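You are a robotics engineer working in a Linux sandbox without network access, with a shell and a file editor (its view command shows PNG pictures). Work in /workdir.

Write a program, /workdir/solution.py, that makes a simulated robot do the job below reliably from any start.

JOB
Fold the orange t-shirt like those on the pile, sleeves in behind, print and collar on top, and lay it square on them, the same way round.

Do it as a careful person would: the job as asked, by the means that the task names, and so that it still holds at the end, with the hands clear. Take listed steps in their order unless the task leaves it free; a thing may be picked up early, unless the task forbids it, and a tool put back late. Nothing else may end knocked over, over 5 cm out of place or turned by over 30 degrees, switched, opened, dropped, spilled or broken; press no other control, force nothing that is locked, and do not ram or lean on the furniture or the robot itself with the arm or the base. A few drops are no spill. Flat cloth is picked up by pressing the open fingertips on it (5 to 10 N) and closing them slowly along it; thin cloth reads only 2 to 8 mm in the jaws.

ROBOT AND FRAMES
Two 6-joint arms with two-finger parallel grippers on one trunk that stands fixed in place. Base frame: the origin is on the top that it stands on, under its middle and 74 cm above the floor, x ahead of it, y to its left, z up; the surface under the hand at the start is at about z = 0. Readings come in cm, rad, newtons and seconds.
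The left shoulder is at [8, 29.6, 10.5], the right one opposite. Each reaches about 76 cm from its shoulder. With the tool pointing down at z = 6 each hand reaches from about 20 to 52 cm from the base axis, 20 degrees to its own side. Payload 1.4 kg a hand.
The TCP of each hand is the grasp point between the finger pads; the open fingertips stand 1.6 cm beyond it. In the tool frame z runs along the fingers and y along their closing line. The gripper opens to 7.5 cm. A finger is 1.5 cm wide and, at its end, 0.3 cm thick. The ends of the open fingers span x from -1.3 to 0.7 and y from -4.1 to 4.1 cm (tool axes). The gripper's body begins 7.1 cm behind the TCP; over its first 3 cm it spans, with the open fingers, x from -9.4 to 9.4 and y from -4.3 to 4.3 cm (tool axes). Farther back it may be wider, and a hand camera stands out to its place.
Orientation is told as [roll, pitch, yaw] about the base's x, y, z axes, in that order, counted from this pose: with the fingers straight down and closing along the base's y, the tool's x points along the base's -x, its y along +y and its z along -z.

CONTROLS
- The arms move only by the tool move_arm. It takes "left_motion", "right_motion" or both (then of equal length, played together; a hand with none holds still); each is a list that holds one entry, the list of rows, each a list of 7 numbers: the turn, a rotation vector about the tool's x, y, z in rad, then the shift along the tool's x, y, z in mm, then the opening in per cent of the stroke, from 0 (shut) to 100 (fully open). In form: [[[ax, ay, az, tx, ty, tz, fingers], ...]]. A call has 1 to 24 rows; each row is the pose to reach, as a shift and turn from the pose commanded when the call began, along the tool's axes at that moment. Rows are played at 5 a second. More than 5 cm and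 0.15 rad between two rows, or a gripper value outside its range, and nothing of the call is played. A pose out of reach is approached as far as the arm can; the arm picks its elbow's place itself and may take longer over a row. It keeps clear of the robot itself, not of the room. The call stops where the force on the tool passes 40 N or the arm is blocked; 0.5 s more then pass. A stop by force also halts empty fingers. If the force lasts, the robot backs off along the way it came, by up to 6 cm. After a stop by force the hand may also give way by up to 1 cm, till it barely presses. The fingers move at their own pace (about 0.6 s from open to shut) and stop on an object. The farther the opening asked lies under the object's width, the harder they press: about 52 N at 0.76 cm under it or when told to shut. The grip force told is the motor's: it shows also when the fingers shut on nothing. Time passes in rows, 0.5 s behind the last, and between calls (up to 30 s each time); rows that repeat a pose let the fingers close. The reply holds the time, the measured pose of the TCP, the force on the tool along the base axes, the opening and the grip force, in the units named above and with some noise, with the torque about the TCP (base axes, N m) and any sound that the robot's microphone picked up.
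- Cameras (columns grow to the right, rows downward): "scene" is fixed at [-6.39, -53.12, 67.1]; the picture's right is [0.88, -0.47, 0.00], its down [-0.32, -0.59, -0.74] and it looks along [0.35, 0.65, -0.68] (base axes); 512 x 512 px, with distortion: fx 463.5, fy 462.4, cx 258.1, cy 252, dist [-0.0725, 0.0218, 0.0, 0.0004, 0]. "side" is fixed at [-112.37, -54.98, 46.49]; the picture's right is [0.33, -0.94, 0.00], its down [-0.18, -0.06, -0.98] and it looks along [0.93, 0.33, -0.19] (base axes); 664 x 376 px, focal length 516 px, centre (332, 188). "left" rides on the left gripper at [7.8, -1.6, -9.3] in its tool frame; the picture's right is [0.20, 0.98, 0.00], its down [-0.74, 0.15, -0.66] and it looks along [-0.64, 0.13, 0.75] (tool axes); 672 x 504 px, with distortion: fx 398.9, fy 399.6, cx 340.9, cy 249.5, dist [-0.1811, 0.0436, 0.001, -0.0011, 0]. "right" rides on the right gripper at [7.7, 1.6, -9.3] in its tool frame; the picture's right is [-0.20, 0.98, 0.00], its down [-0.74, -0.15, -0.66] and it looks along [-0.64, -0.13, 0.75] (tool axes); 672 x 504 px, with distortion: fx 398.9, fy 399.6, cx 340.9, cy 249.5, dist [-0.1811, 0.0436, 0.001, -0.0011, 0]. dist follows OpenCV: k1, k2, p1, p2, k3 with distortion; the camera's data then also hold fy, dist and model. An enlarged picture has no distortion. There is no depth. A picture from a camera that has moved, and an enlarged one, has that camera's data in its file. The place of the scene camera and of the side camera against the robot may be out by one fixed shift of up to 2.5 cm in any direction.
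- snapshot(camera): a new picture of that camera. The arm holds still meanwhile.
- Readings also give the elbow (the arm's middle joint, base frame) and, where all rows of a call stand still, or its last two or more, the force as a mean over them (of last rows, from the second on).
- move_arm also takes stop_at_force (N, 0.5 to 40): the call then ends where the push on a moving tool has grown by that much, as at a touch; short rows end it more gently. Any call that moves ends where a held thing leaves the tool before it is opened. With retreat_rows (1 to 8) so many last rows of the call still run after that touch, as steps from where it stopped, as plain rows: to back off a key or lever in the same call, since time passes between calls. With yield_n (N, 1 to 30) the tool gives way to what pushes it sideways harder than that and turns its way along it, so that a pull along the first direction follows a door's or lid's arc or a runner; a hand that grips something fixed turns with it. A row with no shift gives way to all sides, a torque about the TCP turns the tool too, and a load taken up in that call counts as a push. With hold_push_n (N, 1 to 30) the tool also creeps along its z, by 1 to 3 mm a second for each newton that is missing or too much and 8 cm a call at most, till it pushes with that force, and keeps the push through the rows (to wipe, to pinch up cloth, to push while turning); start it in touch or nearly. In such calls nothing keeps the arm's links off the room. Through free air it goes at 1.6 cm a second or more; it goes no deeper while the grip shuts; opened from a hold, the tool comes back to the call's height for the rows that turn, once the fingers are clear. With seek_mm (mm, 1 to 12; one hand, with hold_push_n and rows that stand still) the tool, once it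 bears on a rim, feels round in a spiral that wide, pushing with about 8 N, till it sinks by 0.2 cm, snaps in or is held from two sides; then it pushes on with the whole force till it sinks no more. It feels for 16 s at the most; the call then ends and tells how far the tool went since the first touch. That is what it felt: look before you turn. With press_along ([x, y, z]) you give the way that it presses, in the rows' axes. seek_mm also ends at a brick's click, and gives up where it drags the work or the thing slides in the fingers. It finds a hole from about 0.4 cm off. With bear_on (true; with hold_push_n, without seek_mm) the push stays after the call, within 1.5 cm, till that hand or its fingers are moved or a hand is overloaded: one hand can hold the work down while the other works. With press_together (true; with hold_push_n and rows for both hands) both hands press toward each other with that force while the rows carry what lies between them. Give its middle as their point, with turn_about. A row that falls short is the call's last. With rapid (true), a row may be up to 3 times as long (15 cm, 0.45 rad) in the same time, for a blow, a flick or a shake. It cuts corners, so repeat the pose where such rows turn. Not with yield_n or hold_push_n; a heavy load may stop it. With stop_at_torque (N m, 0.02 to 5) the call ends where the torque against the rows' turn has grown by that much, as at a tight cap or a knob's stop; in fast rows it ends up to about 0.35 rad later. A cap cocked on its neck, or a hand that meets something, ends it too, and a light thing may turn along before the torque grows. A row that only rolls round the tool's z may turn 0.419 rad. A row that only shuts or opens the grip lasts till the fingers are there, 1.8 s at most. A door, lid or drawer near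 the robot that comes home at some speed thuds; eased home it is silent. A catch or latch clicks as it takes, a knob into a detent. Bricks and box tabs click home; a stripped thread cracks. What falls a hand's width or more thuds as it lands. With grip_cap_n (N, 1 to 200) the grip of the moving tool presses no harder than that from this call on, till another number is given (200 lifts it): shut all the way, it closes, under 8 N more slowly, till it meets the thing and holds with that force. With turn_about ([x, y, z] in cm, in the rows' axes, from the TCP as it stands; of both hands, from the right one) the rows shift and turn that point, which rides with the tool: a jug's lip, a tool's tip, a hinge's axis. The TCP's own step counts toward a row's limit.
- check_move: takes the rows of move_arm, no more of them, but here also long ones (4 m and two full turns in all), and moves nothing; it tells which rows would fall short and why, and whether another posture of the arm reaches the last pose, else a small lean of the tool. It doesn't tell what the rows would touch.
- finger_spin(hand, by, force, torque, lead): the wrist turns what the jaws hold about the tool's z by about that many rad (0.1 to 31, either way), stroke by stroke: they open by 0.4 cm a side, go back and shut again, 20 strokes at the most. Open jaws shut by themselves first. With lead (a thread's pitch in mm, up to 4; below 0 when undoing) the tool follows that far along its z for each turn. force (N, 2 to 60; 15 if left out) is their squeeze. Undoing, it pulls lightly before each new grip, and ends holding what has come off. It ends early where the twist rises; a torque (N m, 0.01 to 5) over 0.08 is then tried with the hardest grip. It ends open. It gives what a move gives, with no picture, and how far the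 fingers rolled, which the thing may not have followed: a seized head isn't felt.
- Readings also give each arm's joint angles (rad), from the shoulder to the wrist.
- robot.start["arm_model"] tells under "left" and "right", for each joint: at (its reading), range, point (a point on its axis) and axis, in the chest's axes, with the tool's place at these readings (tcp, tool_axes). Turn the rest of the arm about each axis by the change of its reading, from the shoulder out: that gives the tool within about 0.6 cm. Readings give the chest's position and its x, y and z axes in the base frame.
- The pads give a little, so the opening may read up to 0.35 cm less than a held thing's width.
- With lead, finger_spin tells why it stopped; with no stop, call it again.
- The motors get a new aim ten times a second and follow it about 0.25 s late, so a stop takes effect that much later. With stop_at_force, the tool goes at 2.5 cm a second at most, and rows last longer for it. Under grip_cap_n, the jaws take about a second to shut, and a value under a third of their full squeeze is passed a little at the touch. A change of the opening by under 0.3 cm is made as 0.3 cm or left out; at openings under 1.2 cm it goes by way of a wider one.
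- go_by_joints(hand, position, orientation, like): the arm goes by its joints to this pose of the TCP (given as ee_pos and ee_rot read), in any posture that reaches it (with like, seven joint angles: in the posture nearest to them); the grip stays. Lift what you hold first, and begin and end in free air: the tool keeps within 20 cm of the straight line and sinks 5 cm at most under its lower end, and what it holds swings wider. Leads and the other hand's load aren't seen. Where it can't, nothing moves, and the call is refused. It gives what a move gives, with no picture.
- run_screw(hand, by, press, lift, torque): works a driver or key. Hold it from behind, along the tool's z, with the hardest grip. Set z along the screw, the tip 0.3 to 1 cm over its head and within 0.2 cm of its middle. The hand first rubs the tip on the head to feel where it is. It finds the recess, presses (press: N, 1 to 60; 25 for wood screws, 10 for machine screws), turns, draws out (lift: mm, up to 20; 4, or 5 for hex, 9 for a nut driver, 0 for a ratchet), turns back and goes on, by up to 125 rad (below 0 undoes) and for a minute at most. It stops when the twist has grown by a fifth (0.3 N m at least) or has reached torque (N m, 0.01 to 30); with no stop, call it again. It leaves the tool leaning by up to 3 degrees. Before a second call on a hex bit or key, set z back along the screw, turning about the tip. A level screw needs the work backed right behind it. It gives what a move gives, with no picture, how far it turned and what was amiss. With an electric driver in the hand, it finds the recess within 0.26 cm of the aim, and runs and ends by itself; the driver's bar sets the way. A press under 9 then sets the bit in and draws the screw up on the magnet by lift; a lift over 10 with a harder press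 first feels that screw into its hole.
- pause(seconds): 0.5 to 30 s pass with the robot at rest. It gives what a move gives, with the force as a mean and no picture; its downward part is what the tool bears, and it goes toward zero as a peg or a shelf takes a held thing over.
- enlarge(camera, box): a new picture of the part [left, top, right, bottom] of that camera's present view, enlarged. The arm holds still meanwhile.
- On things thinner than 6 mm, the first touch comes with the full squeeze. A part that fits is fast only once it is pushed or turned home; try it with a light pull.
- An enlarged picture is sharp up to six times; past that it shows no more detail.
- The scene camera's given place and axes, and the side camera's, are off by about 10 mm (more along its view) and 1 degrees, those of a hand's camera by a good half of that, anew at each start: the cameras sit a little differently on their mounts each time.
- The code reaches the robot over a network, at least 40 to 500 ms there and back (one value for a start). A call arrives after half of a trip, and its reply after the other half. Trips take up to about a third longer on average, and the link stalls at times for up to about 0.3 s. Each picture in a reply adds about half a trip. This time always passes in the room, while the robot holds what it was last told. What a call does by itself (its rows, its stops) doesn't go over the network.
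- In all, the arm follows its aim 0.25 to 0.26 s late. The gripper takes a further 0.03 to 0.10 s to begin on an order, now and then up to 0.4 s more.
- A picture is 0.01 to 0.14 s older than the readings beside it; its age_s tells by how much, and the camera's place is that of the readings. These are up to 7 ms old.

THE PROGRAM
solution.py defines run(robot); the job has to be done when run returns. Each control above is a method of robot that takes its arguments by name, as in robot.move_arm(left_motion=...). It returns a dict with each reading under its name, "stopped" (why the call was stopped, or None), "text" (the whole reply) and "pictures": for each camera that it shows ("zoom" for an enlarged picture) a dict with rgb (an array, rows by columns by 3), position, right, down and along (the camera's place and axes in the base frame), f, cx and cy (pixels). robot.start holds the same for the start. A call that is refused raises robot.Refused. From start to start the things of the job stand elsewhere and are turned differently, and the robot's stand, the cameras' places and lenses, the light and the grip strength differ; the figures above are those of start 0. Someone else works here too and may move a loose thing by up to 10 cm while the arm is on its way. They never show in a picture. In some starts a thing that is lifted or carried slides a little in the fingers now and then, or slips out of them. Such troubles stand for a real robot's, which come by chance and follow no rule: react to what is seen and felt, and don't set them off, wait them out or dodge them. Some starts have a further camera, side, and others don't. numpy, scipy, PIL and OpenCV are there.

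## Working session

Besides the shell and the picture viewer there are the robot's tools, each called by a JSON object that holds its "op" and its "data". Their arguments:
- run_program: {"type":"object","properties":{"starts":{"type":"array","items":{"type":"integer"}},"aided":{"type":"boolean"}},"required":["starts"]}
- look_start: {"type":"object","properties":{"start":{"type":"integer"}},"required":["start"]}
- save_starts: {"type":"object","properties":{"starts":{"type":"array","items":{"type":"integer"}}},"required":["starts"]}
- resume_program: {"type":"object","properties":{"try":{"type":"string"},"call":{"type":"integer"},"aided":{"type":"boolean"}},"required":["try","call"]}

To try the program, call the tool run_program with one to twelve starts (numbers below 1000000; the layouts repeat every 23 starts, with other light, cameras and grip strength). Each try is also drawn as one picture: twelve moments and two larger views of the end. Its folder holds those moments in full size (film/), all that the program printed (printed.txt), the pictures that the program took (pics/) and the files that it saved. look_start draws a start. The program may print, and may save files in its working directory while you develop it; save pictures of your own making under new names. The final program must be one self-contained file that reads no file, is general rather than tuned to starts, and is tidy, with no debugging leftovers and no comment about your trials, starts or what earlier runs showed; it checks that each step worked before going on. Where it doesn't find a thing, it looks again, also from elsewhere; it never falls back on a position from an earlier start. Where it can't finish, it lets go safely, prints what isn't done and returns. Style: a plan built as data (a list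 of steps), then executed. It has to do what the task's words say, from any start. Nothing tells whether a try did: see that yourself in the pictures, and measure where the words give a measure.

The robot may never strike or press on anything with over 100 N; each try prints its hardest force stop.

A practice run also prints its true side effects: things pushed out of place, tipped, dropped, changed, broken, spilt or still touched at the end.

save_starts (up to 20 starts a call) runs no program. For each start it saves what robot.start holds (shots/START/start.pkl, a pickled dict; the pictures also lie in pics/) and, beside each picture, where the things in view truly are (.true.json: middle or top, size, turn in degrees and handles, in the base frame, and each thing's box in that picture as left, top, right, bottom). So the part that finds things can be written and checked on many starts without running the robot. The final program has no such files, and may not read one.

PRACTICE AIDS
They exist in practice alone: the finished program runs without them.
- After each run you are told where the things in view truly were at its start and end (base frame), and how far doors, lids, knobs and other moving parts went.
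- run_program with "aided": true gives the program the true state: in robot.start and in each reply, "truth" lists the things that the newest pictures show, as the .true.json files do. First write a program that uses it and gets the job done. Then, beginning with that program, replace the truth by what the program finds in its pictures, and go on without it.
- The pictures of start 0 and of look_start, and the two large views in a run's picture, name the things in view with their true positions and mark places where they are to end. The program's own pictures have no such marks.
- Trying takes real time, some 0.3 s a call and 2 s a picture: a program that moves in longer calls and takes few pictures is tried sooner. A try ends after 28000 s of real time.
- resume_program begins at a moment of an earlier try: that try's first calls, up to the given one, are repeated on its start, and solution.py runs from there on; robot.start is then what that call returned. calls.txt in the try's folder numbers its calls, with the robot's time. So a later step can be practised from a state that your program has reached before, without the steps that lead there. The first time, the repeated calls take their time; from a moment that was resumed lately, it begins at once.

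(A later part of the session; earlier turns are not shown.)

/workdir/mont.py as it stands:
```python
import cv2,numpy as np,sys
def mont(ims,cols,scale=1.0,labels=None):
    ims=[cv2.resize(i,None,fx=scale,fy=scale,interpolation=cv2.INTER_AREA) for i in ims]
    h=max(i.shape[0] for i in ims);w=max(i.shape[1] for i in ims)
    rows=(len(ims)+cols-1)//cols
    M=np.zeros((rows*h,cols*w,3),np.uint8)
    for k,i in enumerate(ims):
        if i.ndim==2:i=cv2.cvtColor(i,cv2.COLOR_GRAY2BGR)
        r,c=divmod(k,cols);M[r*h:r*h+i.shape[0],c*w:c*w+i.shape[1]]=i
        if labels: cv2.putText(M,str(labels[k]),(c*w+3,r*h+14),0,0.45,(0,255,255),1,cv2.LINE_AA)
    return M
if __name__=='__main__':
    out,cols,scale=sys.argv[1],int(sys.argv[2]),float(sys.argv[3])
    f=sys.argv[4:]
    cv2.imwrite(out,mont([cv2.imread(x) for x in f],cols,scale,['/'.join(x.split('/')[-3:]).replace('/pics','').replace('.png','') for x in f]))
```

```bash
cd /workdir && cat src/p5_eyes.py src/dev.py src/e4.py
```

```text
def cloth_map(views, grid, height):
    """How surely each cell is cloth (0 to 1), and which cells any of the views shows."""
    cloth, seen = np.zeros((2,) + grid.points.shape[:2])
    for view in views:
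        weight = view.steepness(grid) * (view.from_above(shrunk(view.clear, 2), grid, height) > 0.99)
        cloth += weight * view.from_above(view.cloth, grid, height)
        seen += weight
    return cloth / np.maximum(seen, 1e-9), seen > 0.03


class Pile:
    """The folded shirts: their middle, the bearing of their collars, their size and height."""

    def __init__(self, centre, collar, size, top):
        self.centre, self.collar, self.size, self.top = centre, collar, size, top
        self.axes = heading(np.array([collar - np.pi / 2, collar]))

    def distance(self, points):
        beyond = np.abs((points - self.centre) @ self.axes.T) - self.size / 2
        return np.linalg.norm(np.maximum(beyond, 0), axis=-1) + np.minimum(beyond.max(-1), 0)


def find_pile(views, grid, top=4.0):
    """The rectangle of cloth that bears the round print, with the lettering at its folded end."""
    cloth, seen = cloth_map(views, grid, top - 1.0)
    solid = ndimage.binary_fill_holes(shrunk(grown(cloth > 0.5, 1.5 / grid.cell), 1.5 / grid.cell))
    for core in blobs(shrunk(solid, 6 / grid.cell), 20 / grid.cell ** 2):
        mask = solid & grown(core, 8 / grid.cell)
        points = grid.points[mask]
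        axes = heading(np.radians(np.arange(0, 180, 0.5)))
        low, high = np.percentile(points @ axes.T, [2, 98], axis=0)
        first = ((high - low)[:180] * (high - low)[180:]).argmin()
        sides = [first, first + 180]
        centre, size = (low + high)[sides] / 2 @ axes[sides], (high - low)[sides] / 0.96
        prints = blobs(shrunk(mask, 0.8 / grid.cell) & seen & (cloth < 0.5), 0.5 / grid.cell ** 2)
        if (mask.sum() * grid.cell ** 2 < 0.88 * size.prod() or len(prints) < 2
                or prints[0].sum() * grid.cell ** 2 < 25 or seen[grown(mask, 1 / grid.cell) & ~mask].mean() < 0.85):
            continue
        turns = bearing(axes[first]) + np.arange(4) * np.pi / 2
        quarter = (heading(turns) @ (grid.points[np.any(prints[1:], 0)].mean(0) - centre)).argmin()
        return Pile(centre, wrap(turns[quarter]), size if quarter % 2 else size[::-1],
                    print_height(views, grid.points[prints[0]].mean(0), top))
    return None


def print_height(views, middle, guess):
    """The height at which the views agree best on the print around a point."""
    grid, heights, scores = Grid(middle, 6, 0.3), guess + np.arange(-3, 6, 0.2), []
    views = [view for view in views if view.from_above(view.clear, grid, guess).mean() > 0.97]
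    if len(views) < 2 or np.ptp([unit(view.place - at_height(middle, guess)) for view in views], axis=0).max() < 0.25:
        return guess
    for height in heights:
        scores.append(np.var([view.from_above(view.cloth, grid, height) for view in views], axis=0).mean())
    return heights[np.argmin(scores)]


class Outline:
    """The loose shirt as seen from above."""

    def __init__(self, views, grid, pile):
        self.views, self.grid = views, grid
        cloth, seen = cloth_map(views, grid, 0.4)
        if pile:
            cloth *= pile.distance(grid.points) > 1.5
        nearest = ndimage.distance_transform_edt(~seen, return_indices=True)
        cloth = (cloth[tuple(nearest[1])] > 0.5) & (nearest[0] * grid.cell < 6)
        parts = blobs(ndimage.binary_fill_holes(grown(shrunk(cloth, 1), 1)), 150 / grid.cell ** 2)
        if not parts:
            raise Failure("the shirt is not to be seen")
        self.mask = parts[0]
        self.print = self.mask & seen & ~cloth
        self.area, self.centre = self.mask.sum() * grid.cell ** 2, grid.points[self.mask].mean(0)
        self.depth = grid.cell * (ndimage.distance_transform_edt(self.mask)
                                  - ndimage.distance_transform_edt(~self.mask))
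        rim = max(cv2.findContours(self.mask.astype(np.uint8), cv2.RETR_EXTERNAL, cv2.CHAIN_APPROX_NONE)[0], key=len)
        self.rim = grid.points[rim[:, 0, 1], rim[:, 0, 0]]
        self.unseen = self.rim[~shrunk(seen, 2)[rim[:, 0, 1], rim[:, 0, 0]]]

    def inward(self, point, radius=5.0):
        """The way from a point of the rim into the cloth."""
        points = self.grid.points[self.mask]
        distance = np.linalg.norm(points - point, axis=1)
        return unit(points[distance < distance.min() + radius].mean(0) - point)


def ring(centre, radius):
    around = heading(np.arange(12) * np.pi / 6)
    return centre + radius * np.concatenate([around, 0.5 * around[::2]])


class Eyes:
    """Points the hands' cameras and takes pictures."""

    def __init__(self, robot, arms):
        self.robot, self.arms = robot, arms
        self.mount, self.stations = {}, {}
        self.mount_error = dict.fromkeys(HANDS, np.zeros(6))
        for hand in HANDS:
            view = View(robot.start["pictures"][hand], hand, None)
            position, axes = arms.read_pose(hand)
            self.mount[hand] = axes.T @ (view.place - position), axes.T @ view.frame
            joints = arms.random.uniform([-2.45, -0.7, 0.6, 0.0, -1.2, -1.95], [2.45, 1.0, 2.4, 1.44, 1.2, 1.95], (90000, 6))
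            place, frame = self.camera_at(hand, joints)
            good = (SIDE[hand] * joints[:, 0] > -1.45) & (frame[:, 2, 2] < -0.6) & (pose_of(hand, joints)[0][:, 2] > 15)
            self.stations[hand] = joints[good], place[good], frame[good]

    def camera_at(self, hand, joints):
        position, axes = pose_of(hand, joints)
        error = self.mount_error[hand]
        return (position + axes @ (self.mount[hand][0] + error[:3]),
                axes @ Rotation.from_rotvec(error[3:]).as_matrix() @ self.mount[hand][1])

    def take(self, cameras):
        """Views from cameras, once the arms have come to rest."""
        self.arms.reading = self.robot.pause(seconds=0.6)
        return [self.view_from(camera) for camera in cameras]

    def view_from(self, camera):
        joints = {hand: self.arms.measured_joints(hand) for hand in HANDS}
        view = View(self.robot.snapshot(camera=camera)["pictures"][camera], camera, joints)
        if camera in HANDS:
            axes = view.frame @ self.mount[camera][1].T
            joints[camera] = (joints_for(camera, view.place - axes @ self.mount[camera][0], axes)[0]
                              + self.arms.misread[camera])
            view.place, view.frame = self.camera_at(camera, joints[camera])
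        own = {hand: len(HAND_BALLS) if hand == camera else 0 for hand in HANDS}
        view.sort_pixels(np.concatenate([balls_of(hand, joints[hand])[own[hand]:] for hand in HANDS] + [TRUNK_BALLS[:, :3]]),
                         np.concatenate([RADII[own[hand]:] + 1.0 for hand in HANDS] + [TRUNK_BALLS[:, 3]]))
        return view

    def correct(self, errors, views):
        """Allow for the errors that were found, from now on and in views taken before."""
        for hand, error in errors.items():
            self.arms.misread[hand] = self.arms.misread[hand] + error[:6]
            self.arms.joints[hand] = self.arms.joints[hand] + error[:6]
            self.mount_error[hand] = self.mount_error[hand] + error[6:]
            for view in views:
                view.joints[hand] = view.joints[hand] + error[:6]
                if view.camera == hand:
                    view.place, view.frame = self.camera_at(hand, view.joints[hand])

    def viewpoints(self, hand, points, distance, weights=None, other=None):
        """Joint angles from which a camera sees points steeply and past the robot, the best first.

        With them come their costs and the points that are hidden from each."""
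        joints, place, frame = self.stations[hand]
        points = at_height(points, 0.0)
        weights = np.ones(len(points)) if weights is None else weights
        toward = np.average(points, 0, weights) - place
        ray = unit(toward)
        cost = (4.0 * (1 + ray[:, 2]) + 2.0 * (np.linalg.norm(toward, axis=1) / distance - 1) ** 2
                + 0.05 * np.linalg.norm((joints - self.arms.joints[hand]) * TRAVEL_WEIGHTS, axis=1)
                + 9.0 * ((ray * frame[:, :, 2]).sum(1) < 0.85))
        best = np.argsort(cost)[:1200]
        joints, place, frame, cost = joints[best], place[best], frame[best], cost[best]
        seen = (points - place[:, None]) @ frame
        seen = seen[..., :2] / np.maximum(seen[..., 2:], 1e-3)
        balls = balls_of(hand, joints)
        hidden = (inside(gripper_outline(hand), seen) | (np.abs(seen) > [0.88, 0.62]).any(-1)
                  | shaded(place, points, balls[:, -8:], RADII[-8:])
                  | shaded(place, points, TRUNK_BALLS[:, :3], TRUNK_BALLS[:, 3] - 1.5))
        if other is not None:
            others = balls_of(OTHER[hand], other)
            hidden |= shaded(place, points, others, RADII)
            cost += (np.maximum(5.0 - gap(balls, RADII, others, RADII), 0)
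                     + 3.0 * shaded(self.camera_at(OTHER[hand], other)[0], points, balls, RADII).mean(1))
        cost += 3.0 * np.average(hidden, 1, weights) + self.arms.room.crowding(balls, 10.0, 2.5)
        order = np.argsort(cost)
        return joints[order], cost[order], hidden[order]

    def visit(self, hand, joints, points):
        """Take a picture from joint angles, with the other arm out of the way."""
        self.arms.make_way(OTHER[hand], np.concatenate([balls_of(hand, joints), at_height(points, 15.0)]),
                           np.concatenate([RADII + 3.0, np.zeros(len(points))]))
        self.arms.travel({hand: joints}, {hand: STROKE})
        return self.take([hand])[0]

    def look_at(self, hand, points, distance=42.0):
        return self.visit(hand, self.viewpoints(hand, points, distance)[0][0], points)

    def look_around(self, hand, points, count, distance=38.0):
        """Pictures of the same points from postures that differ as much as they can."""
        joints, cost, _ = self.viewpoints(hand, points, distance)
        chosen = [joints[0]]
        while len(chosen) < count:
            apart = np.linalg.norm((joints[:, None] - chosen) * [1, 1.5, 1.5, 1, 1.5, 0.8], axis=-1).min(1)
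            chosen.append(joints[(cost - np.minimum(apart, 2.0)).argmin()])
        views = []
        while chosen:
            chosen.sort(key=lambda posture: -np.linalg.norm(posture - self.arms.joints[hand]))
            views.append(self.visit(hand, chosen.pop(), points))
        return views

    def overlook(self, points):
        """Pictures from both hands that show points between them."""
        plans = []
        for hand in HANDS:
            joints, cost, hidden = self.viewpoints(hand, points, 50.0)
            apart = np.linalg.norm(balls_of(hand, joints)[..., :2] - ARM_BASE[OTHER[hand]], axis=-1).min(1)
            first = (cost - 0.03 * apart).argmin()
            second, more, _ = self.viewpoints(OTHER[hand], points, 50.0, 0.15 + hidden[first], joints[first])
            plans.append((cost[first] + more[0], {hand: joints[first], OTHER[hand]: second[0]}))
        self.arms.travel(min(plans, key=lambda plan: plan[0])[1], dict.fromkeys(HANDS, STROKE))
        return self.take(HANDS)

    def outline(self, expected):
        """Look at the shirt, expected around some points, till all its rim has been seen."""
        views = []
        for _ in range(3):
            views += self.overlook(expected)
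            shirt = Outline(views, Grid((28, 0), 58, 0.25), self.arms.room.pile)
            if len(shirt.unseen) < 12:
                break
            expected = shirt.unseen[::len(shirt.unseen) // 10]
            expected = np.concatenate([expected + step for step in 3.0 * heading(np.arange(3) * 2.1)])
        return shirt


def shaded(place, points, balls, radii):
    """Which points lie behind balls, seen from a place; either may come as many at once."""
    rays, toward = unit(points - place[..., None, :]), balls - place[..., None, :]
    reach = np.sqrt(np.maximum((toward ** 2).sum(-1) - (radii + 1.5) ** 2, 1.0))
    return (rays @ np.swapaxes(toward, -1, -2) > reach[..., None, :]).any(-1)


def survey(arms, eyes):
    """Find the wall, the table's edges, the errors of the readings, the pile and the shirt."""
    room, grid = arms.room, Grid((15, -5), 75, 0.5)

    def measure_room(margin):
        walls, room.edges = find_table(views)
        room.walls = [(normal, offset - margin) for normal, offset in walls]

    def cloth_patches():
        cloth = cloth_map(views, grid, 3.0)[0] > 0.5
        return [grid.points[part] for part in blobs(cloth & (room.clearance(grid.points) > 0), 40 / grid.cell ** 2)]

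    def nearest_hand(point):
        return min(HANDS, key=lambda hand: np.linalg.norm(point - ARM_BASE[hand]))

    views = eyes.take(("scene",) + HANDS)
    for roll in (-0.6, 0.6):
        arms.play({hand: [np.array([arms.joints[hand][0], -0.35, 1.6, 1.4, 0.0, roll])] for hand in HANDS})
        views += eyes.take(HANDS)
    measure_room(4.0)
    views += eyes.overlook(ring(np.array([20.0, 0.0]), 26.0))
    measure_room(4.0)
    patches = cloth_patches()
    if not patches:
        raise Failure("there is no shirt on the table")
    middle = min((patch.mean(0) for patch in patches), key=lambda point: np.linalg.norm(point - [15, 0]))
    for distance in (38.0, 44.0, 33.0):
        sample = [view for hand in HANDS for view in eyes.look_around(hand, ring(middle, 12.0), 7, distance)]
        errors, misfit = find_errors(sample)
        if misfit < 4.0:
            break
    else:
        raise Failure("the cameras' pictures do not agree")
    views = views[1:] + sample
    eyes.correct(errors, views)
    spots = [middle + [20, 0]] + [base + 30 * way for base in ARM_BASE.values() for way in heading(np.arange(8) * np.pi / 4)]
    while not room.pile:
        measure_room(0.0)
        cloth, seen = cloth_map(views, grid, 3.0)
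        wanted = (room.clearance(grid.points) > 3) * (~seen + 3.0 * (cloth > 0.5) * (np.linalg.norm(grid.points - middle, axis=-1) > 18))
        spots.sort(key=lambda spot: wanted[np.linalg.norm(grid.points - spot, axis=-1) < 18].sum())
        if not spots:
            raise Failure("there is no pile of folded shirts")
        spot = spots.pop()
        near = np.linalg.norm(grid.points - spot, axis=-1) < 25
        spot = np.average(grid.points[near], 0, wanted[near] + 1e-6)
        views += eyes.look_around(nearest_hand(spot), ring(spot, 18.0), 2, 46.0)
        room.pile = find_pile(views, grid)
    measure_room(0.0)
    return middle, views


# ---- development only
import os, pickle, time, traceback
class Spy:
    def __init__(s, robot):
        s.r = robot; s.start = robot.start; s.Refused = robot.Refused; s.log = []; s.t0 = time.time(); s.f = open("dev.txt", "w", buffering=1); s.tag = ""
        s.truth = None; s.keep("start", {}, robot.start)
    def keep(s, name, k, r):
        r2 = dict(r); r2["pictures"] = {c: {**p, "rgb": None} for c, p in (r.get("pictures") or {}).items()}
        for c, p in (r.get("pictures") or {}).items():
            if name in ("start", "snapshot", "enlarge"): r2["pictures"][c]["png"] = cv2.imencode(".png", np.ascontiguousarray(p["rgb"]), [cv2.IMWRITE_PNG_COMPRESSION, 1])[1]
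        with open("log.pkl", "ab") as f: pickle.dump((name, k, r2, s.tag), f)
        s.log.append(0)
        for t in r.get("truth") or []:
            if "neck" in t: s.truth = t
    def say(s, *a): print(*a, file=s.f)
    def __getattr__(s, name):
        def call(**k):
            r = getattr(s.r, name)(**k); s.keep(name, k, r)
            f = lambda v: "(%.1f,%.1f,%.1f)" % tuple(v)
            line = f"#{len(s.log)-1} {s.tag} {name[:4]} real={time.time()-s.t0:.0f}"
            if "t" in r: line += f" t={r['t']:.1f}"
            for h in HANDS:
                if h + "_motion" in k:
                    e = np.array(r[h+'_ee_pos']) - s.arms.pose(h)[0]
                    line += f" {h[0].upper()}{len(k[h+'_motion'][0])}{f(r[h+'_ee_pos'])} e{f(e)} F{f(r[h+'_force'])} w{r[h+'_width']}"
            s.say(line, r["stopped"] or "", *[l for l in r["text"].split("\n") if "out of reach" in l or "sound" in l or "heard" in l])
            return r
        return call
    def tr(s):
        t = s.truth
        if t: s.say("   T", " ".join("(%.0f,%.0f,%.0f)" % tuple(v) for v in t["own_corners"] + [t["neck"]]), t["lies_open"], t["top_z"])
START = int(os.getcwd().split("start")[-1].split("_")[0]) if "start" in os.getcwd() else int(os.environ.get("START", 2))

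def probe(r, arms):
    rng = np.random.default_rng(START); out = []
    lo, hi = [-2.4, -0.7, 0.6, -1.2, -1.3, -1.98], [2.4, 1.3, 2.7, 1.47, 1.3, 1.98]
    def gaps(h, j, o):
        b = balls_of(h, j); n = len(HAND_BALLS)
        return np.stack([gap(b, RADII, balls_of(OTHER[h], o), RADII), gap(b[..., :-3, :], RADII[:-3], TRUNK_BALLS[:, :3], TRUNK_BALLS[:, 3]),
                gap(b[..., :n, :], RADII[:n], b[..., -5:, :], RADII[-5:]), (b[..., :n, 2] - RADII[:n]).min(-1) + 8,
                ((b[..., 8, :2] - b[..., -1, :2]) * unit(b[..., -2, :2] - b[..., -1, :2])).sum(-1)], -1)
    t0 = time.time()
    while time.time() - t0 < 500:
        h = HANDS[rng.integers(2)]; o = OTHER[h]; kind = len(out) % 3
        B = rng.uniform(lo, hi, (300, 6)); O = rng.uniform(lo, hi, (300, 6)); A = np.clip(B + rng.normal(size=B.shape) * 0.25, lo, hi)
        if kind == 0: B[:, 0] = -SIDE[h] * abs(B[:, 0]) * 0.6; O[:, 0] = -SIDE[o] * abs(O[:, 0]) * 0.6; A[:, 0] = B[:, 0] + rng.normal(size=300) * .3
        else: O[:] = arms.joints[o]
        gA, gB = gaps(h, A, O), gaps(h, B, O)
        ok = np.flatnonzero((gA.min(1) > 5) & (gB[:, kind] < -2) & (np.delete(gB, kind, 1).min(1) > 4))
        for i in ok[:6]:
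            s = np.linspace(0, 1, 7)[1:, None]
            W = {h: np.r_[arms.joints[h] + s * (A[i] - arms.joints[h]), A[i] + np.linspace(0, 1, 19)[1:, None] * (B[i] - A[i])], o: np.r_[arms.joints[o] + s * (O[i] - arms.joints[o]), [O[i]] * 18]}
            if min(gaps(h, W[h][:6], W[o][:6]).min(), gaps(o, W[o][:6], W[h][:6]).min()) < 4: continue
            m = {}
            for k in HANDS:
                p, R = arms.command[k]; P, X = pose_of(k, W[k])
                m[k + "_motion"] = [np.c_[Rotation.from_matrix(R.T @ X).as_rotvec(), 10 * (P - p) @ R, np.full(24, 100.)].tolist()]
            try: out.append((h, kind, W, r.r.check_move(**m)["text"]))
            except r.Refused as e: out.append((h, kind, W, "refused " + str(e)))
            break
    pickle.dump(out, open("probe.pkl", "wb"))

def draw(shirt, name, marks=()):
    g = shirt.grid; acc = 0; ws = 1e-6
    for v in shirt.views:
        w = (v.steepness(g) ** 6 * (v.from_above(v.clear, g, 0.4) > 0.99))[..., None]; acc = acc + w * v.from_above(v.rgb, g, 0.8); ws = ws + w
    im = np.ascontiguousarray((acc / ws)[::-1, ::-1, ::-1].astype(np.uint8)); n = len(im) - 1
    px = lambda p: (n - ((np.asarray(p)[..., :2] - g.corner) / g.cell)[..., ::-1]).round().astype(np.int32)
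    cv2.polylines(im, [px(shirt.rim)], True, (0, 255, 255), 1)
    for t, p in marks: cv2.circle(im, tuple(map(int, px(p))), 2, (255, 0, 0), -1); cv2.putText(im, t, tuple(map(int, px(p) + 3)), 0, 0.45, (255, 0, 0), 1)
    cv2.imwrite(name, im)

def pinch(arms, eyes, grips, opening=4.5, force=4.0):
    """grips: hand -> (point, closing, slack)"""
    r = arms.robot
    opts = {h: arms.pinch_postures(h, np.array(g[0][:2]), g[1], g[2]) for h, g in grips.items()}
    if len(grips) == 2:
        c = opts["left"][2][:, None] + opts["right"][2] + 1.5 * arms_crowding(balls_of("left", opts["left"][0], opening)[:, None], balls_of("right", opts["right"][0], opening)[None])
        pick = dict(zip(HANDS, np.unravel_index(c.argmin(), c.shape)))
    else: pick = dict.fromkeys(grips, 0)
    down = {h: opts[h][0][i] for h, i in pick.items()}; above = {h: opts[h][1][i] for h, i in pick.items()}
    high = {}
    for h in grips:
        p, R = pose_of(h, above[h]); j, c = arms.postures(h, p + 5 * UP, R); high[h] = j[np.argmin(c + ((j - above[h]) ** 2).sum(1))]
        if len(grips) == 1: arms.make_way(OTHER[h], balls_of(h, np.array([high[h], down[h], arms.joints[h]])), RADII, 8)
    arms.travel(high, dict.fromkeys(grips, opening))
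    arms.play({h: [above[h]] for h in grips}); arms.trim(grips)
    for h in grips: r.snapshot(camera=h)
    press = {h: down[h] + push_offset(h, down[h], -force * UP) for h in grips}
    arms.play({h: [down[h], press[h]] for h in grips}, 8.0)
    for attempt in range(2):
        try:
            if CLOSE == 0: arms.play({h: [press[h] + push_offset(h, down[h], -2.0 * UP)] for h in grips}, openings=dict.fromkeys(grips, 0.0), rows=7)
            else: arms.play({h: [press[h]] for h in grips}, openings=dict.fromkeys(grips, 0.0), rows=CLOSE)
            break
        except Failure: pass
    held = {h: pose_of(h, down[h]) for h in grips}
    arms.play({h: [above[h], high[h]] for h in grips})
    for h in grips: r.snapshot(camera=h)
    if min(arms.width(h) for h in grips) < 0.08: raise Failure("empty")
    return held
def release(arms, hands, op=3.5):
    arms.play({}, openings=dict.fromkeys(hands, op), rows=1)
    arms.carry({h: [(arms.pose(h)[0] + 8 * UP, arms.pose(h)[1])] for h in hands})
def shake(arms, hands, n=3):
    rows = {}
    for h in hands:
        q = arms.joints[h].copy(); dq = np.array([0, 0.06, -0.17, -0.05, 0, 0]); q[2] = max(q[2], 0.7)
        rows[h] = np.array([q + dq, q - dq] * n + [arms.joints[h]])
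    arms.send(rows, {h: np.zeros(len(rows[h])) for h in hands})
YC = 6.0
def lay2(arms, held, span, height=56):
    r = arms.robot
    line = bearing(held["left"][0] - held["right"][0])
    W = {h: spin(2, wrap(np.pi / 2 - line)) @ held[h][1] for h in HANDS}
    P = lambda pts, sp: {h: [(np.array([x, YC + SIDE[h] * sp / 2, z], float), W[h]) for x, z in pts] for h in HANDS}
    sp = max(min(span, np.linalg.norm(held["left"][0] - held["right"][0])), 22)
    arms.carry(P([(34, 30), (40, height)], sp), 25)
    while sp < 72:
        got = np.linalg.norm(arms.measured("left")[0] - arms.measured("right")[0])
        if sp - got > 3.5: break
        sp = max(sp + 7, span); arms.carry(P([(40, height)], sp))
    r.say("   span", sp, got); sp = got + 0.5
    shake(arms, HANDS)
    r.tr(); r.snapshot(camera="scene")
    if "side" in r.start["pictures"]: r.snapshot(camera="side")
    low = min(p[2] for p in r.truth["own_corners"] + [r.truth["neck"]]); L = height - low + 2
    arms.carry(P([(50, L + 2), (50, L - 6), (max(50 - L * 0.7, 22), 11), (max(50 - L, 15), 4)], sp), 20)
    arms.carry(P([(max(50 - L, 15), 3.5)], sp - 2))
    release(arms, HANDS)
def string(arms, h, held, height):
    p, R = held[h]; s = SIDE[h]
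    path = {h: [(np.array([40, YC - s * 20, height]), R), (np.array([40, YC - s * 27, height - 12]), R), (np.array([40, YC + s * 24, 5.]), R)]}
    if h == "right": path = {h: [(np.array([25, 11, 64.]), R), (np.array([22, 16, 52.]), R), (np.array([50, -27, 5.]), R)]}
    arms.travel({OTHER[h]: np.array([-s * 1.0, -0.7, 1.9, 1.3, 0, 0.])})
    arms.carry({h: path[h][:1]}, 25); arms.robot.tr(); arms.robot.snapshot(camera="scene")
    arms.carry({h: path[h][1:]}, 22)
    release(arms, [h])
CLOSE = [0, 1, 2][START // 23 % 3]
def run(robot):
    r = Spy(robot); room = Room()
    arms = r.arms = Arms(r, room)
    try:
        if START >= 2300: probe(r, arms)
        else: go(r, arms, Eyes(r, arms))
    except Exception: r.say(traceback.format_exc()); print("failed")
def go(r, arms, eyes):
    r.tag = "survey"; middle, views = survey(arms, eyes); room = arms.room; p = room.pile
    r.say("SURVEY", [(round(np.degrees(bearing(n))), float(o)) for n, o in room.walls + room.edges], "pile", p.centre.round(1), round(np.degrees(p.collar) - 90, 1), p.size.round(1), round(p.top, 1))
    r.say("ERR", *[np.degrees(arms.misread[h]).round(1) for h in HANDS], *[eyes.mount_error[h][:3].round(1) for h in HANDS])
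    pickle.dump((arms.misread, eyes.mount_error, room.walls, room.edges, vars(p)), open("cal.pkl", "wb"))
    n = [0]
    def look(c=(33.0, YC), rad=26):
        r.tag = "look%d" % n[0]; s = eyes.outline(ring(np.array(c), rad)); r.tr(); r.tag = "work"
        t = r.truth; K = np.array(t["own_corners"] + [t["neck"]])[:, :2]; r.say("   area", s.area)
        draw(s, "top%d.png" % n[0], zip("1234n", K)); n[0] += 1
        return s, K
    s, K = look(middle, 16)
    if abs(bearing(room.walls[0][0])) > 0.3: return
    across = START // 69 % 2
    def grip(p, slack=0.5, across=across):
        p = s.rim[np.linalg.norm(s.rim - p, axis=1).argmin()]; d = s.inward(p)
        return (p + (1.6 if across else 1.0) * d, bearing(d) + across * np.pi / 2, slack)
    def far(p): return s.rim[np.linalg.norm(s.rim - p, axis=1).argmax()]
    def pair(a, b):
        if a[1] < b[1]: a, b = b, a
        return pinch(arms, eyes, {"left": grip(a), "right": grip(b)})
    def step1(): string(arms, "left", pinch(arms, eyes, {"left": grip(K[4], 1.0)}), 56)
    def step2(): string(arms, "right", pinch(arms, eyes, {"right": grip(far([40, 60]))}), 65)
    def step3(): a = far([40, 60]); lay2(arms, pair(a, far(a)), 58, 45)
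    def step4(): lay2(arms, pair(K[0], K[1]), 38)
    def step5(): lay2(arms, pair(K[2], K[3]), 42)
    for f in (step1, step2, step3, step4, step5):
        for attempt in range(2):
            try: f(); done = True
            except Failure as e:
                r.say("FAIL", f.__name__, e); done = False; arms.play({}, openings=dict.fromkeys(HANDS, STROKE))
            s, K = look()
            if done: break
```

{"op": "run_program", "data": {"starts": [2,27,61,88,96,130,71,48,0,1,5,11], "aided": true}}

```text
start 2: the program ran to its end; ended at 265 s after 187 calls; force stops 0; side effects: none; picture: runs/009_start2/film.png
truly, at the start (base frame, cm): orange t-shirt middle [19.9, -1.0, 2.6], its own corners (two of the hem, then the upper outer ends) [[15.3, 0.6, 0.2], [20.7, -2.3, 2.7], [10.2, 7.0, 0.2], [17.8, -9.5, 0.1]], the middle of its top edge [27.0, 9.5, 0.3], 20% lying open; folded orange t-shirt middle [23.3, -51.9, 3.1], turned -107.0 degrees; folded orange t-shirt middle [23.2, -51.6, 1.0], turned -109.0 degrees
truly, at the end (base frame, cm): orange t-shirt middle [24.5, 4.8, 0.6], its own corners (two of the hem, then the upper outer ends) [[47.3, -11.4, 0.5], [44.7, 20.2, 0.2], [16.5, 29.8, 0.5], [15.3, -19.1, 3.7]], the middle of its top edge [24.9, 3.4, 0.6], 68% lying open

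start 27: the program ran to its end; ended at 257 s after 161 calls; force stops 0; side effects: none; picture: runs/009_start27/film.png
truly, at the start (base frame, cm): orange t-shirt middle [12.8, 2.8, 2.6], its own corners (two of the hem, then the upper outer ends) [[8.1, 4.3, 0.2], [13.6, 1.5, 2.7], [2.9, 10.5, 0.2], [10.9, -5.8, 0.1]], the middle of its top edge [19.5, 13.5, 0.3], 20% lying open; folded orange t-shirt middle [27.2, -49.5, 3.1], turned -86.0 degrees; folded orange t-shirt middle [27.2, -49.0, 1.0], turned -89.0 degrees
truly, at the end (base frame, cm): orange t-shirt middle [27.9, 11.7, 0.9], its own corners (two of the hem, then the upper outer ends) [[15.5, -7.2, 0.5], [12.1, 23.4, 0.2], [45.4, 20.3, 0.1], [14.9, 21.8, 1.6]], the middle of its top edge [41.5, 21.8, 1.4], 45% lying open
failed

start 61: the program ran to its end; ended at 265 s after 179 calls; force stops 0; side effects: none; picture: runs/009_start61/film.png
truly, at the start (base frame, cm): orange t-shirt middle [21.3, 4.1, 2.6], its own corners (two of the hem, then the upper outer ends) [[16.9, 6.4, 0.2], [21.8, 2.7, 2.7], [12.8, 13.5, 0.2], [17.8, -4.0, 0.1]], the middle of its top edge [29.7, 13.4, 0.3], 20% lying open; folded orange t-shirt middle [28.9, -42.5, 3.1], turned -102.0 degrees; folded orange t-shirt middle [28.7, -42.6, 1.0], turned -105.0 degrees
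truly, at the end (base frame, cm): orange t-shirt middle [25.3, 5.8, 0.7], its own corners (two of the hem, then the upper outer ends) [[44.5, 14.0, 0.8], [42.0, -14.1, 0.1], [21.2, -15.3, 1.0], [13.5, 27.5, 1.4]], the middle of its top edge [21.0, 12.5, 1.3], 67% lying open

start 88: the program ran to its end; ended at 332 s after 213 calls; force stops 0; side effects: none; picture: runs/009_start88/film.png
truly, at the start (base frame, cm): orange t-shirt middle [19.6, -1.5, 2.6], its own corners (two of the hem, then the upper outer ends) [[15.1, 0.8, 0.2], [20.2, -2.9, 2.7], [11.0, 7.8, 0.2], [16.2, -9.6, 0.1]], the middle of its top edge [27.9, 7.9, 0.3], 19% lying open; folded orange t-shirt middle [26.3, -36.9, 3.1], turned -84.0 degrees; folded orange t-shirt middle [26.4, -36.2, 1.0], turned -87.0 degrees
truly, at the end (base frame, cm): orange t-shirt middle [21.8, 5.2, 0.7], its own corners (two of the hem, then the upper outer ends) [[36.1, 24.6, 0.2], [44.0, -6.1, 0.2], [10.3, -20.7, 0.9], [19.2, 28.4, 0.1]], the middle of its top edge [22.6, 1.2, 0.6], 64% lying open

start 96: the program ran to its end; ended at 313 s after 190 calls; force stops 0; side effects: none; picture: runs/009_start96/film.png
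truly, at the start (base frame, cm): orange t-shirt middle [12.8, 2.8, 2.6], its own corners (two of the hem, then the upper outer ends) [[8.1, 4.3, 0.2], [13.6, 1.5, 2.7], [2.9, 10.5, 0.2], [10.9, -5.8, 0.1]], the middle of its top edge [19.5, 13.5, 0.3], 20% lying open; folded orange t-shirt middle [27.2, -49.5, 3.1], turned -86.0 degrees; folded orange t-shirt middle [27.2, -49.0, 1.0], turned -89.0 degrees
truly, at the end (base frame, cm): orange t-shirt middle [31.4, 3.3, 1.5], its own corners (two of the hem, then the upper outer ends) [[32.0, -8.3, 1.0], [43.8, -5.1, 4.7], [29.0, -10.0, 1.3], [22.3, 22.8, 2.1]], the middle of its top edge [31.4, 15.1, 1.8], 36% lying open

start 130: the program ran to its end; ended at 260 s after 178 calls; force stops 0; side effects: none; picture: runs/009_start130/film.png
truly, at the start (base frame, cm): orange t-shirt middle [21.3, 4.1, 2.6], its own corners (two of the hem, then the upper outer ends) [[16.9, 6.4, 0.2], [21.8, 2.7, 2.7], [12.8, 13.5, 0.2], [17.8, -4.0, 0.1]], the middle of its top edge [29.7, 13.4, 0.3], 20% lying open; folded orange t-shirt middle [28.9, -42.5, 3.1], turned -102.0 degrees; folded orange t-shirt middle [28.7, -42.6, 1.0], turned -105.0 degrees
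truly, at the end (base frame, cm): orange t-shirt middle [25.2, 7.8, 0.9], its own corners (two of the hem, then the upper outer ends) [[47.8, 2.2, 0.2], [43.1, 12.9, 0.2], [21.3, 16.8, 0.1], [30.5, 0.8, 2.0]], the middle of its top edge [16.7, 6.1, 1.2], 62% lying open

start 71: the program ran to its end; ended at 280 s after 198 calls; force stops 0; side effects: none; picture: runs/009_start71/film.png
truly, at the start (base frame, cm): orange t-shirt middle [19.9, -1.0, 2.6], its own corners (two of the hem, then the upper outer ends) [[15.3, 0.6, 0.2], [20.7, -2.3, 2.7], [10.2, 7.0, 0.2], [17.8, -9.5, 0.1]], the middle of its top edge [27.0, 9.5, 0.3], 20% lying open; folded orange t-shirt middle [23.3, -51.9, 3.1], turned -107.0 degrees; folded orange t-shirt middle [23.2, -51.6, 1.0], turned -109.0 degrees
truly, at the end (base frame, cm): orange t-shirt middle [22.7, 1.1, 0.8], its own corners (two of the hem, then the upper outer ends) [[36.8, 11.4, 0.2], [43.1, -15.6, 0.2], [16.6, -14.1, 0.5], [14.1, 27.1, 0.5]], the middle of its top edge [24.4, 3.3, 0.6], 61% lying open

start 48: the program ran to its end; ended at 260 s after 186 calls; force stops 0; side effects: none; picture: runs/009_start48/film.png
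truly, at the start (base frame, cm): orange t-shirt middle [19.9, -1.0, 2.6], its own corners (two of the hem, then the upper outer ends) [[15.3, 0.6, 0.2], [20.7, -2.3, 2.7], [10.2, 7.0, 0.2], [17.8, -9.5, 0.1]], the middle of its top edge [27.0, 9.5, 0.3], 20% lying open; folded orange t-shirt middle [23.3, -51.9, 3.1], turned -107.0 degrees; folded orange t-shirt middle [23.2, -51.6, 1.0], turned -109.0 degrees
truly, at the end (base frame, cm): orange t-shirt middle [24.4, 4.6, 0.6], its own corners (two of the hem, then the upper outer ends) [[46.1, -13.2, 0.2], [46.4, 20.3, 0.3], [16.6, 30.4, 0.7], [15.1, -17.4, 3.6]], the middle of its top edge [23.0, 3.6, 0.6], 70% lying open

start 0: the program ran to its end; ended at 75 s after 70 calls; force stops 0; side effects: none; picture: runs/009_start0/film.png
truly, at the start (base frame, cm): orange t-shirt middle [16.4, -9.9, 2.6], its own corners (two of the hem, then the upper outer ends) [[12.0, -12.3, 0.2], [17.9, -10.2, 2.7], [4.0, -11.7, 0.2], [21.2, -17.2, 0.1]], the middle of its top edge [13.4, 2.3, 0.3], 20% lying open; folded orange t-shirt middle [40.2, -42.7, 3.1], turned -52.0 degrees; folded orange t-shirt middle [40.2, -43.0, 1.0], turned -54.0 degrees
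truly, at the end (base frame, cm): orange t-shirt middle [16.4, -9.9, 2.6], its own corners (two of the hem, then the upper outer ends) [[12.0, -12.3, 0.2], [17.9, -10.2, 2.7], [4.0, -11.7, 0.2], [21.2, -17.2, 0.1]], the middle of its top edge [13.4, 2.3, 0.3], 20% lying open; folded orange t-shirt middle [40.2, -42.7, 3.1], turned -52.0 degrees; folded orange t-shirt middle [40.2, -43.0, 1.0], turned -54.0 degrees

start 1: the program ran to its end; ended at 59 s after 60 calls; force stops 0; side effects: none; picture: runs/009_start1/film.png
truly, at the start (base frame, cm): orange t-shirt middle [23.8, 13.0, 2.6], its own corners (two of the hem, then the upper outer ends) [[23.3, 18.0, 0.2], [23.0, 11.8, 2.7], [27.0, 25.2, 0.2], [15.2, 11.4, 0.1]], the middle of its top edge [36.3, 11.1, 0.3], 20% lying open
truly, at the end (base frame, cm): orange t-shirt middle [23.8, 13.0, 2.6], its own corners (two of the hem, then the upper outer ends) [[23.3, 18.0, 0.2], [23.0, 11.8, 2.7], [27.0, 25.2, 0.2], [15.2, 11.4, 0.1]], the middle of its top edge [36.3, 11.1, 0.3], 20% lying open
failed

start 5: the program ran to its end; ended at 78 s after 72 calls; force stops 0; side effects: none; picture: runs/009_start5/film.png
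truly, at the start (base frame, cm): orange t-shirt middle [20.6, -12.6, 2.6], its own corners (two of the hem, then the upper outer ends) [[15.8, -13.8, 0.2], [22.0, -13.3, 2.7], [8.1, -11.1, 0.2], [23.3, -21.0, 0.1]], the middle of its top edge [20.9, -0.1, 0.3], 20% lying open; folded orange t-shirt middle [44.2, -28.5, 3.1], turned -63.0 degrees; folded orange t-shirt middle [43.9, -28.3, 1.0], turned -65.0 degrees
truly, at the end (base frame, cm): orange t-shirt middle [20.6, -12.6, 2.6], its own corners (two of the hem, then the upper outer ends) [[15.8, -13.8, 0.2], [22.0, -13.3, 2.7], [8.1, -11.1, 0.2], [23.3, -21.0, 0.1]], the middle of its top edge [20.9, -0.1, 0.3], 20% lying open; folded orange t-shirt middle [44.2, -28.5, 3.1], turned -63.0 degrees; folded orange t-shirt middle [43.9, -28.3, 1.0], turned -65.0 degrees

start 11: the program ran to its end; ended at 89 s after 71 calls; force stops 0; side effects: none; picture: runs/009_start11/film.png
truly, at the start (base frame, cm): orange t-shirt middle [19.4, -8.3, 2.6], its own corners (two of the hem, then the upper outer ends) [[15.5, -11.3, 0.2], [21.0, -8.4, 2.7], [7.4, -12.0, 0.2], [25.4, -14.8, 0.1]], the middle of its top edge [14.6, 3.3, 0.3], 20% lying open; folded orange t-shirt middle [46.7, -26.1, 3.1], turned -59.0 degrees; folded orange t-shirt middle [46.5, -26.1, 1.0], turned -62.0 degrees
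truly, at the end (base frame, cm): orange t-shirt middle [19.4, -8.3, 2.6], its own corners (two of the hem, then the upper outer ends) [[15.5, -11.3, 0.2], [21.0, -8.4, 2.7], [7.4, -12.0, 0.2], [25.4, -14.8, 0.1]], the middle of its top edge [14.6, 3.3, 0.3], 20% lying open; folded orange t-shirt middle [46.7, -26.1, 3.1], turned -59.0 degrees; folded orange t-shirt middle [46.5, -26.1, 1.0], turned -62.0 degrees
```

```bash
cd /workdir; for d in runs/009_*; do echo "== $d"; grep -E "SURVEY|ERR|FAIL|span|area|Error|Failure" $d/dev.txt | cut -c1-220; tail -1 $d/dev.txt | cut -c1-100; done
```

```text
== runs/009_start0
SURVEY [(45, 47.5), (133, 22.5), (-135, 22.0), (-45, 98.0)] pile [ 39.6 -42.4] -55.5 [21.5 21.9] 4.0
ERR [-0.2  0.2 -0.2  1.1 -0.3 -1.4] [-0.2 -0.1 -0.   0.9  0.9 -0.3] [ 0.6 -0.2 -0.5] [ 0.8 -0.2 -0.7]
   area 353.75
   area 353.75
== runs/009_start1
    raise Failure("there is no clear way for the arm")
<run_path>.Failure: there is no clear way for the arm

== runs/009_start11
SURVEY [(44, 48.0), (134, 23.0), (-135, 22.0), (-44, 97.0)] pile [ 45.5 -26. ] -62.5 [21.1 22.2] 2.6
ERR [ 0.3  0.7  0.   1.   0.1 -2.9] [-0.6  0.3  0.1  1.4  0.7  3.2] [ 0.   0.1 -0.5] [-0.1 -0.3 -0.2]
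   area 361.0
   area 361.0
== runs/009_start130
SURVEY [(0, 63.5), (89, 47.0), (180, 6.5), (-89, 74.0)] pile [ 28.9 -42.9] -102.0 [20.6 21.5] 3.8
ERR [-0.5 -0.  -0.1 -0.7  0.5 -1.9] [-0.8  0.6 -0.1 -0.1  1.3 -0.5] [ 0.1 -0.2 -0.2] [ 0.2  0.5 -0.1]
   area 372.375
   area 510.0
   area 573.75
   span 58 53.86423624430656
   area 1113.6875
   span 22 14.602445979432792
   area 934.625
   span 42 35.041202563871565
   area 1115.6875
   area 1115.6875
== runs/009_start2
SURVEY [(2, 61.0), (91, 36.5), (180, 9.0), (-89, 84.0)] pile [ 23.3 -52.2] -107.5 [20.5 22.3] 4.0
ERR [ 0.2  0.5  0.2  3.7  2.5 -2.6] [ 1.9  0.3 -0.2  2.3 -2.4  1.1] [ 0.4 -0.3  0.2] [ 0.7  0.1 -0.2]
   area 357.25
   area 508.625
   area 574.0625
   span 65 57.74182000446517
   area 815.6875
   span 38 34.445222673220044
   area 1401.75
   span 54.181775688785386 50.3091018526404
   area 1252.1875
   area 1252.1875
== runs/009_start27
SURVEY [(2, 63.0), (90, 37.5), (-179, 6.5), (-87, 85.5)] pile [ 28.8 -49.5] -84.5 [21.  22.3] 4.0
ERR [ 1.6  0.2 -0.1  0.8 -0.5 -0.2] [ 1.7  0.6 -0.4 -3.  -1.3 -0.6] [-0.2  0.   0.1] [0.  0.3 0.4]
   area 378.875
   area 560.8125
   area 592.125
   span 66.79985658319023 60.59439412426697
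   area 858.75
   span 38 34.47953952521774
   area 762.5
ValueError: attempt to get argmin of an empty sequence

== runs/009_start48
SURVEY [(1, 61.5), (90, 37.5), (179, 9.0), (-89, 84.0)] pile [ 22.6 -52. ] -106.0 [20.8 23. ] 4.0
ERR [ 0.2  0.5  0.2  3.7  2.5 -2.6] [ 1.7  0.2 -0.2  2.4 -2.6  1.3] [-0.3  0.6  0.9] [ 0.1  0.2 -0.8]
   area 362.3125
   area 513.4375
   area 588.4375
   span 65 59.348332157588864
   area 871.5625
   span 38 34.36957588223879
   area 1420.125
   span 57.80941622292626 52.05399319123639
   area 1276.5625
   area 1276.5625
== runs/009_start5
SURVEY [(44, 47.5), (134, 22.5), (-134, 23.0), (-44, 97.5)] pile [ 43.1 -28.7] -66.0 [21.2 22.2] 3.0
ERR [-0.8  0.6  0.  -0.1  1.3 -1.4] [-0.6  0.5  0.3  1.  -0.7  0.8] [ 0.8 -0.  -0.4] [0.2 0.2 0.4]
   area 355.1875
   area 355.1875
== runs/009_start61
SURVEY [(0, 62.5), (90, 46.5), (178, 8.0), (-90, 72.5)] pile [ 29.  -42.1] -104.5 [20.7 21.5] 4.0
ERR [-0.2  0.  -0.1 -0.6  0.5 -1.2] [-0.5  0.3 -0.1  0.1  1.4 -0.7] [ 0.4 -0.1 -0.5] [ 0.5  0.1 -0.1]
   area 379.3125
   area 514.0625
   area 526.0625
   span 66.48600904866257 61.259658440314375
   area 1128.3125
   span 38 32.75207795794959
   area 1222.3125
   span 49 44.47845064566125
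   area 1231.75
   area 1231.75
== runs/009_start71
SURVEY [(2, 61.0), (91, 36.5), (180, 9.0), (-86, 87.0)] pile [ 23.2 -52.5] -108.5 [20.6 21.9] 4.0
ERR [ 0.3  0.4  0.1  3.7  2.5 -2.8] [ 1.8  0.4 -0.3  2.2 -2.7  0.8] [ 0.1 -0.3 -0.5] [-0.   0.3  0.3]
   area 354.25
   area 513.625
   area 617.5625
   span 58 50.744282302082425
   area 702.0
FAIL step4 a pose was out of reach
   area 705.4375
FAIL step4 a pose was out of reach
   area 707.375
   span 56 48.98769666978827
   area 1132.3125
   area 1132.3125
== runs/009_start88
SURVEY [(2, 63.5), (92, 36.5), (180, 7.0), (-86, 84.0)] pile [ 28.8 -35.7] -84.5 [21.1 21.6] 4.0
ERR [ 2.2  0.5 -0.  -0.1  0.3  0.1] [ 1.8 -0.   0.1 -5.2  0.8 -1.7] [-1.  -0.2  0.4] [-0.2 -0.1 -0.5]
   area 393.8125
   area 576.25
   area 606.8125
   span 58 52.578755843988695
   area 910.0
   span 38 23.45282383110601
   area 936.5625
FAIL step5 stopped in row 4 (right hand): the held thing left the tool; the commanded pose is now the measured one
   area 349.3125
   span 56 51.02688980421983
   area 1156.5
   area 1156.5
== runs/009_start96
SURVEY [(2, 63.0), (90, 37.5), (180, 9.0), (-87, 85.0)] pile [ 28.7 -49. ] -90.0 [20.8 22.4] 4.0
ERR [ 1.6  0.2 -0.1  0.9 -0.2 -0.9] [ 1.8  0.5 -0.1 -3.  -1.3  0.1] [ 0.  -0.1  0.3] [ 0.6 -0.1 -0.4]
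   area 383.375
   area 619.3125
   area 664.375
   span 65 58.53437146207908
   area 849.9375
FAIL step4 a pose was out of reach
   area 842.25
FAIL step4 a pose was out of reach
   area 841.75
   span 42 35.17768171007718
   area 650.75
   area 650.75
```

```bash
cd /workdir && python3 mont.py v/a1.png 4 1.0 runs/009_start2/top[2345].png runs/009_start48/top[2345].png runs/009_start61/top[2345].png; python3 mont.py v/a2.png 4 1.0 runs/009_start88/top[2346].png runs/009_start130/top[2345].png runs/009_start71/top[2356].png
```

```text
(no output)
```

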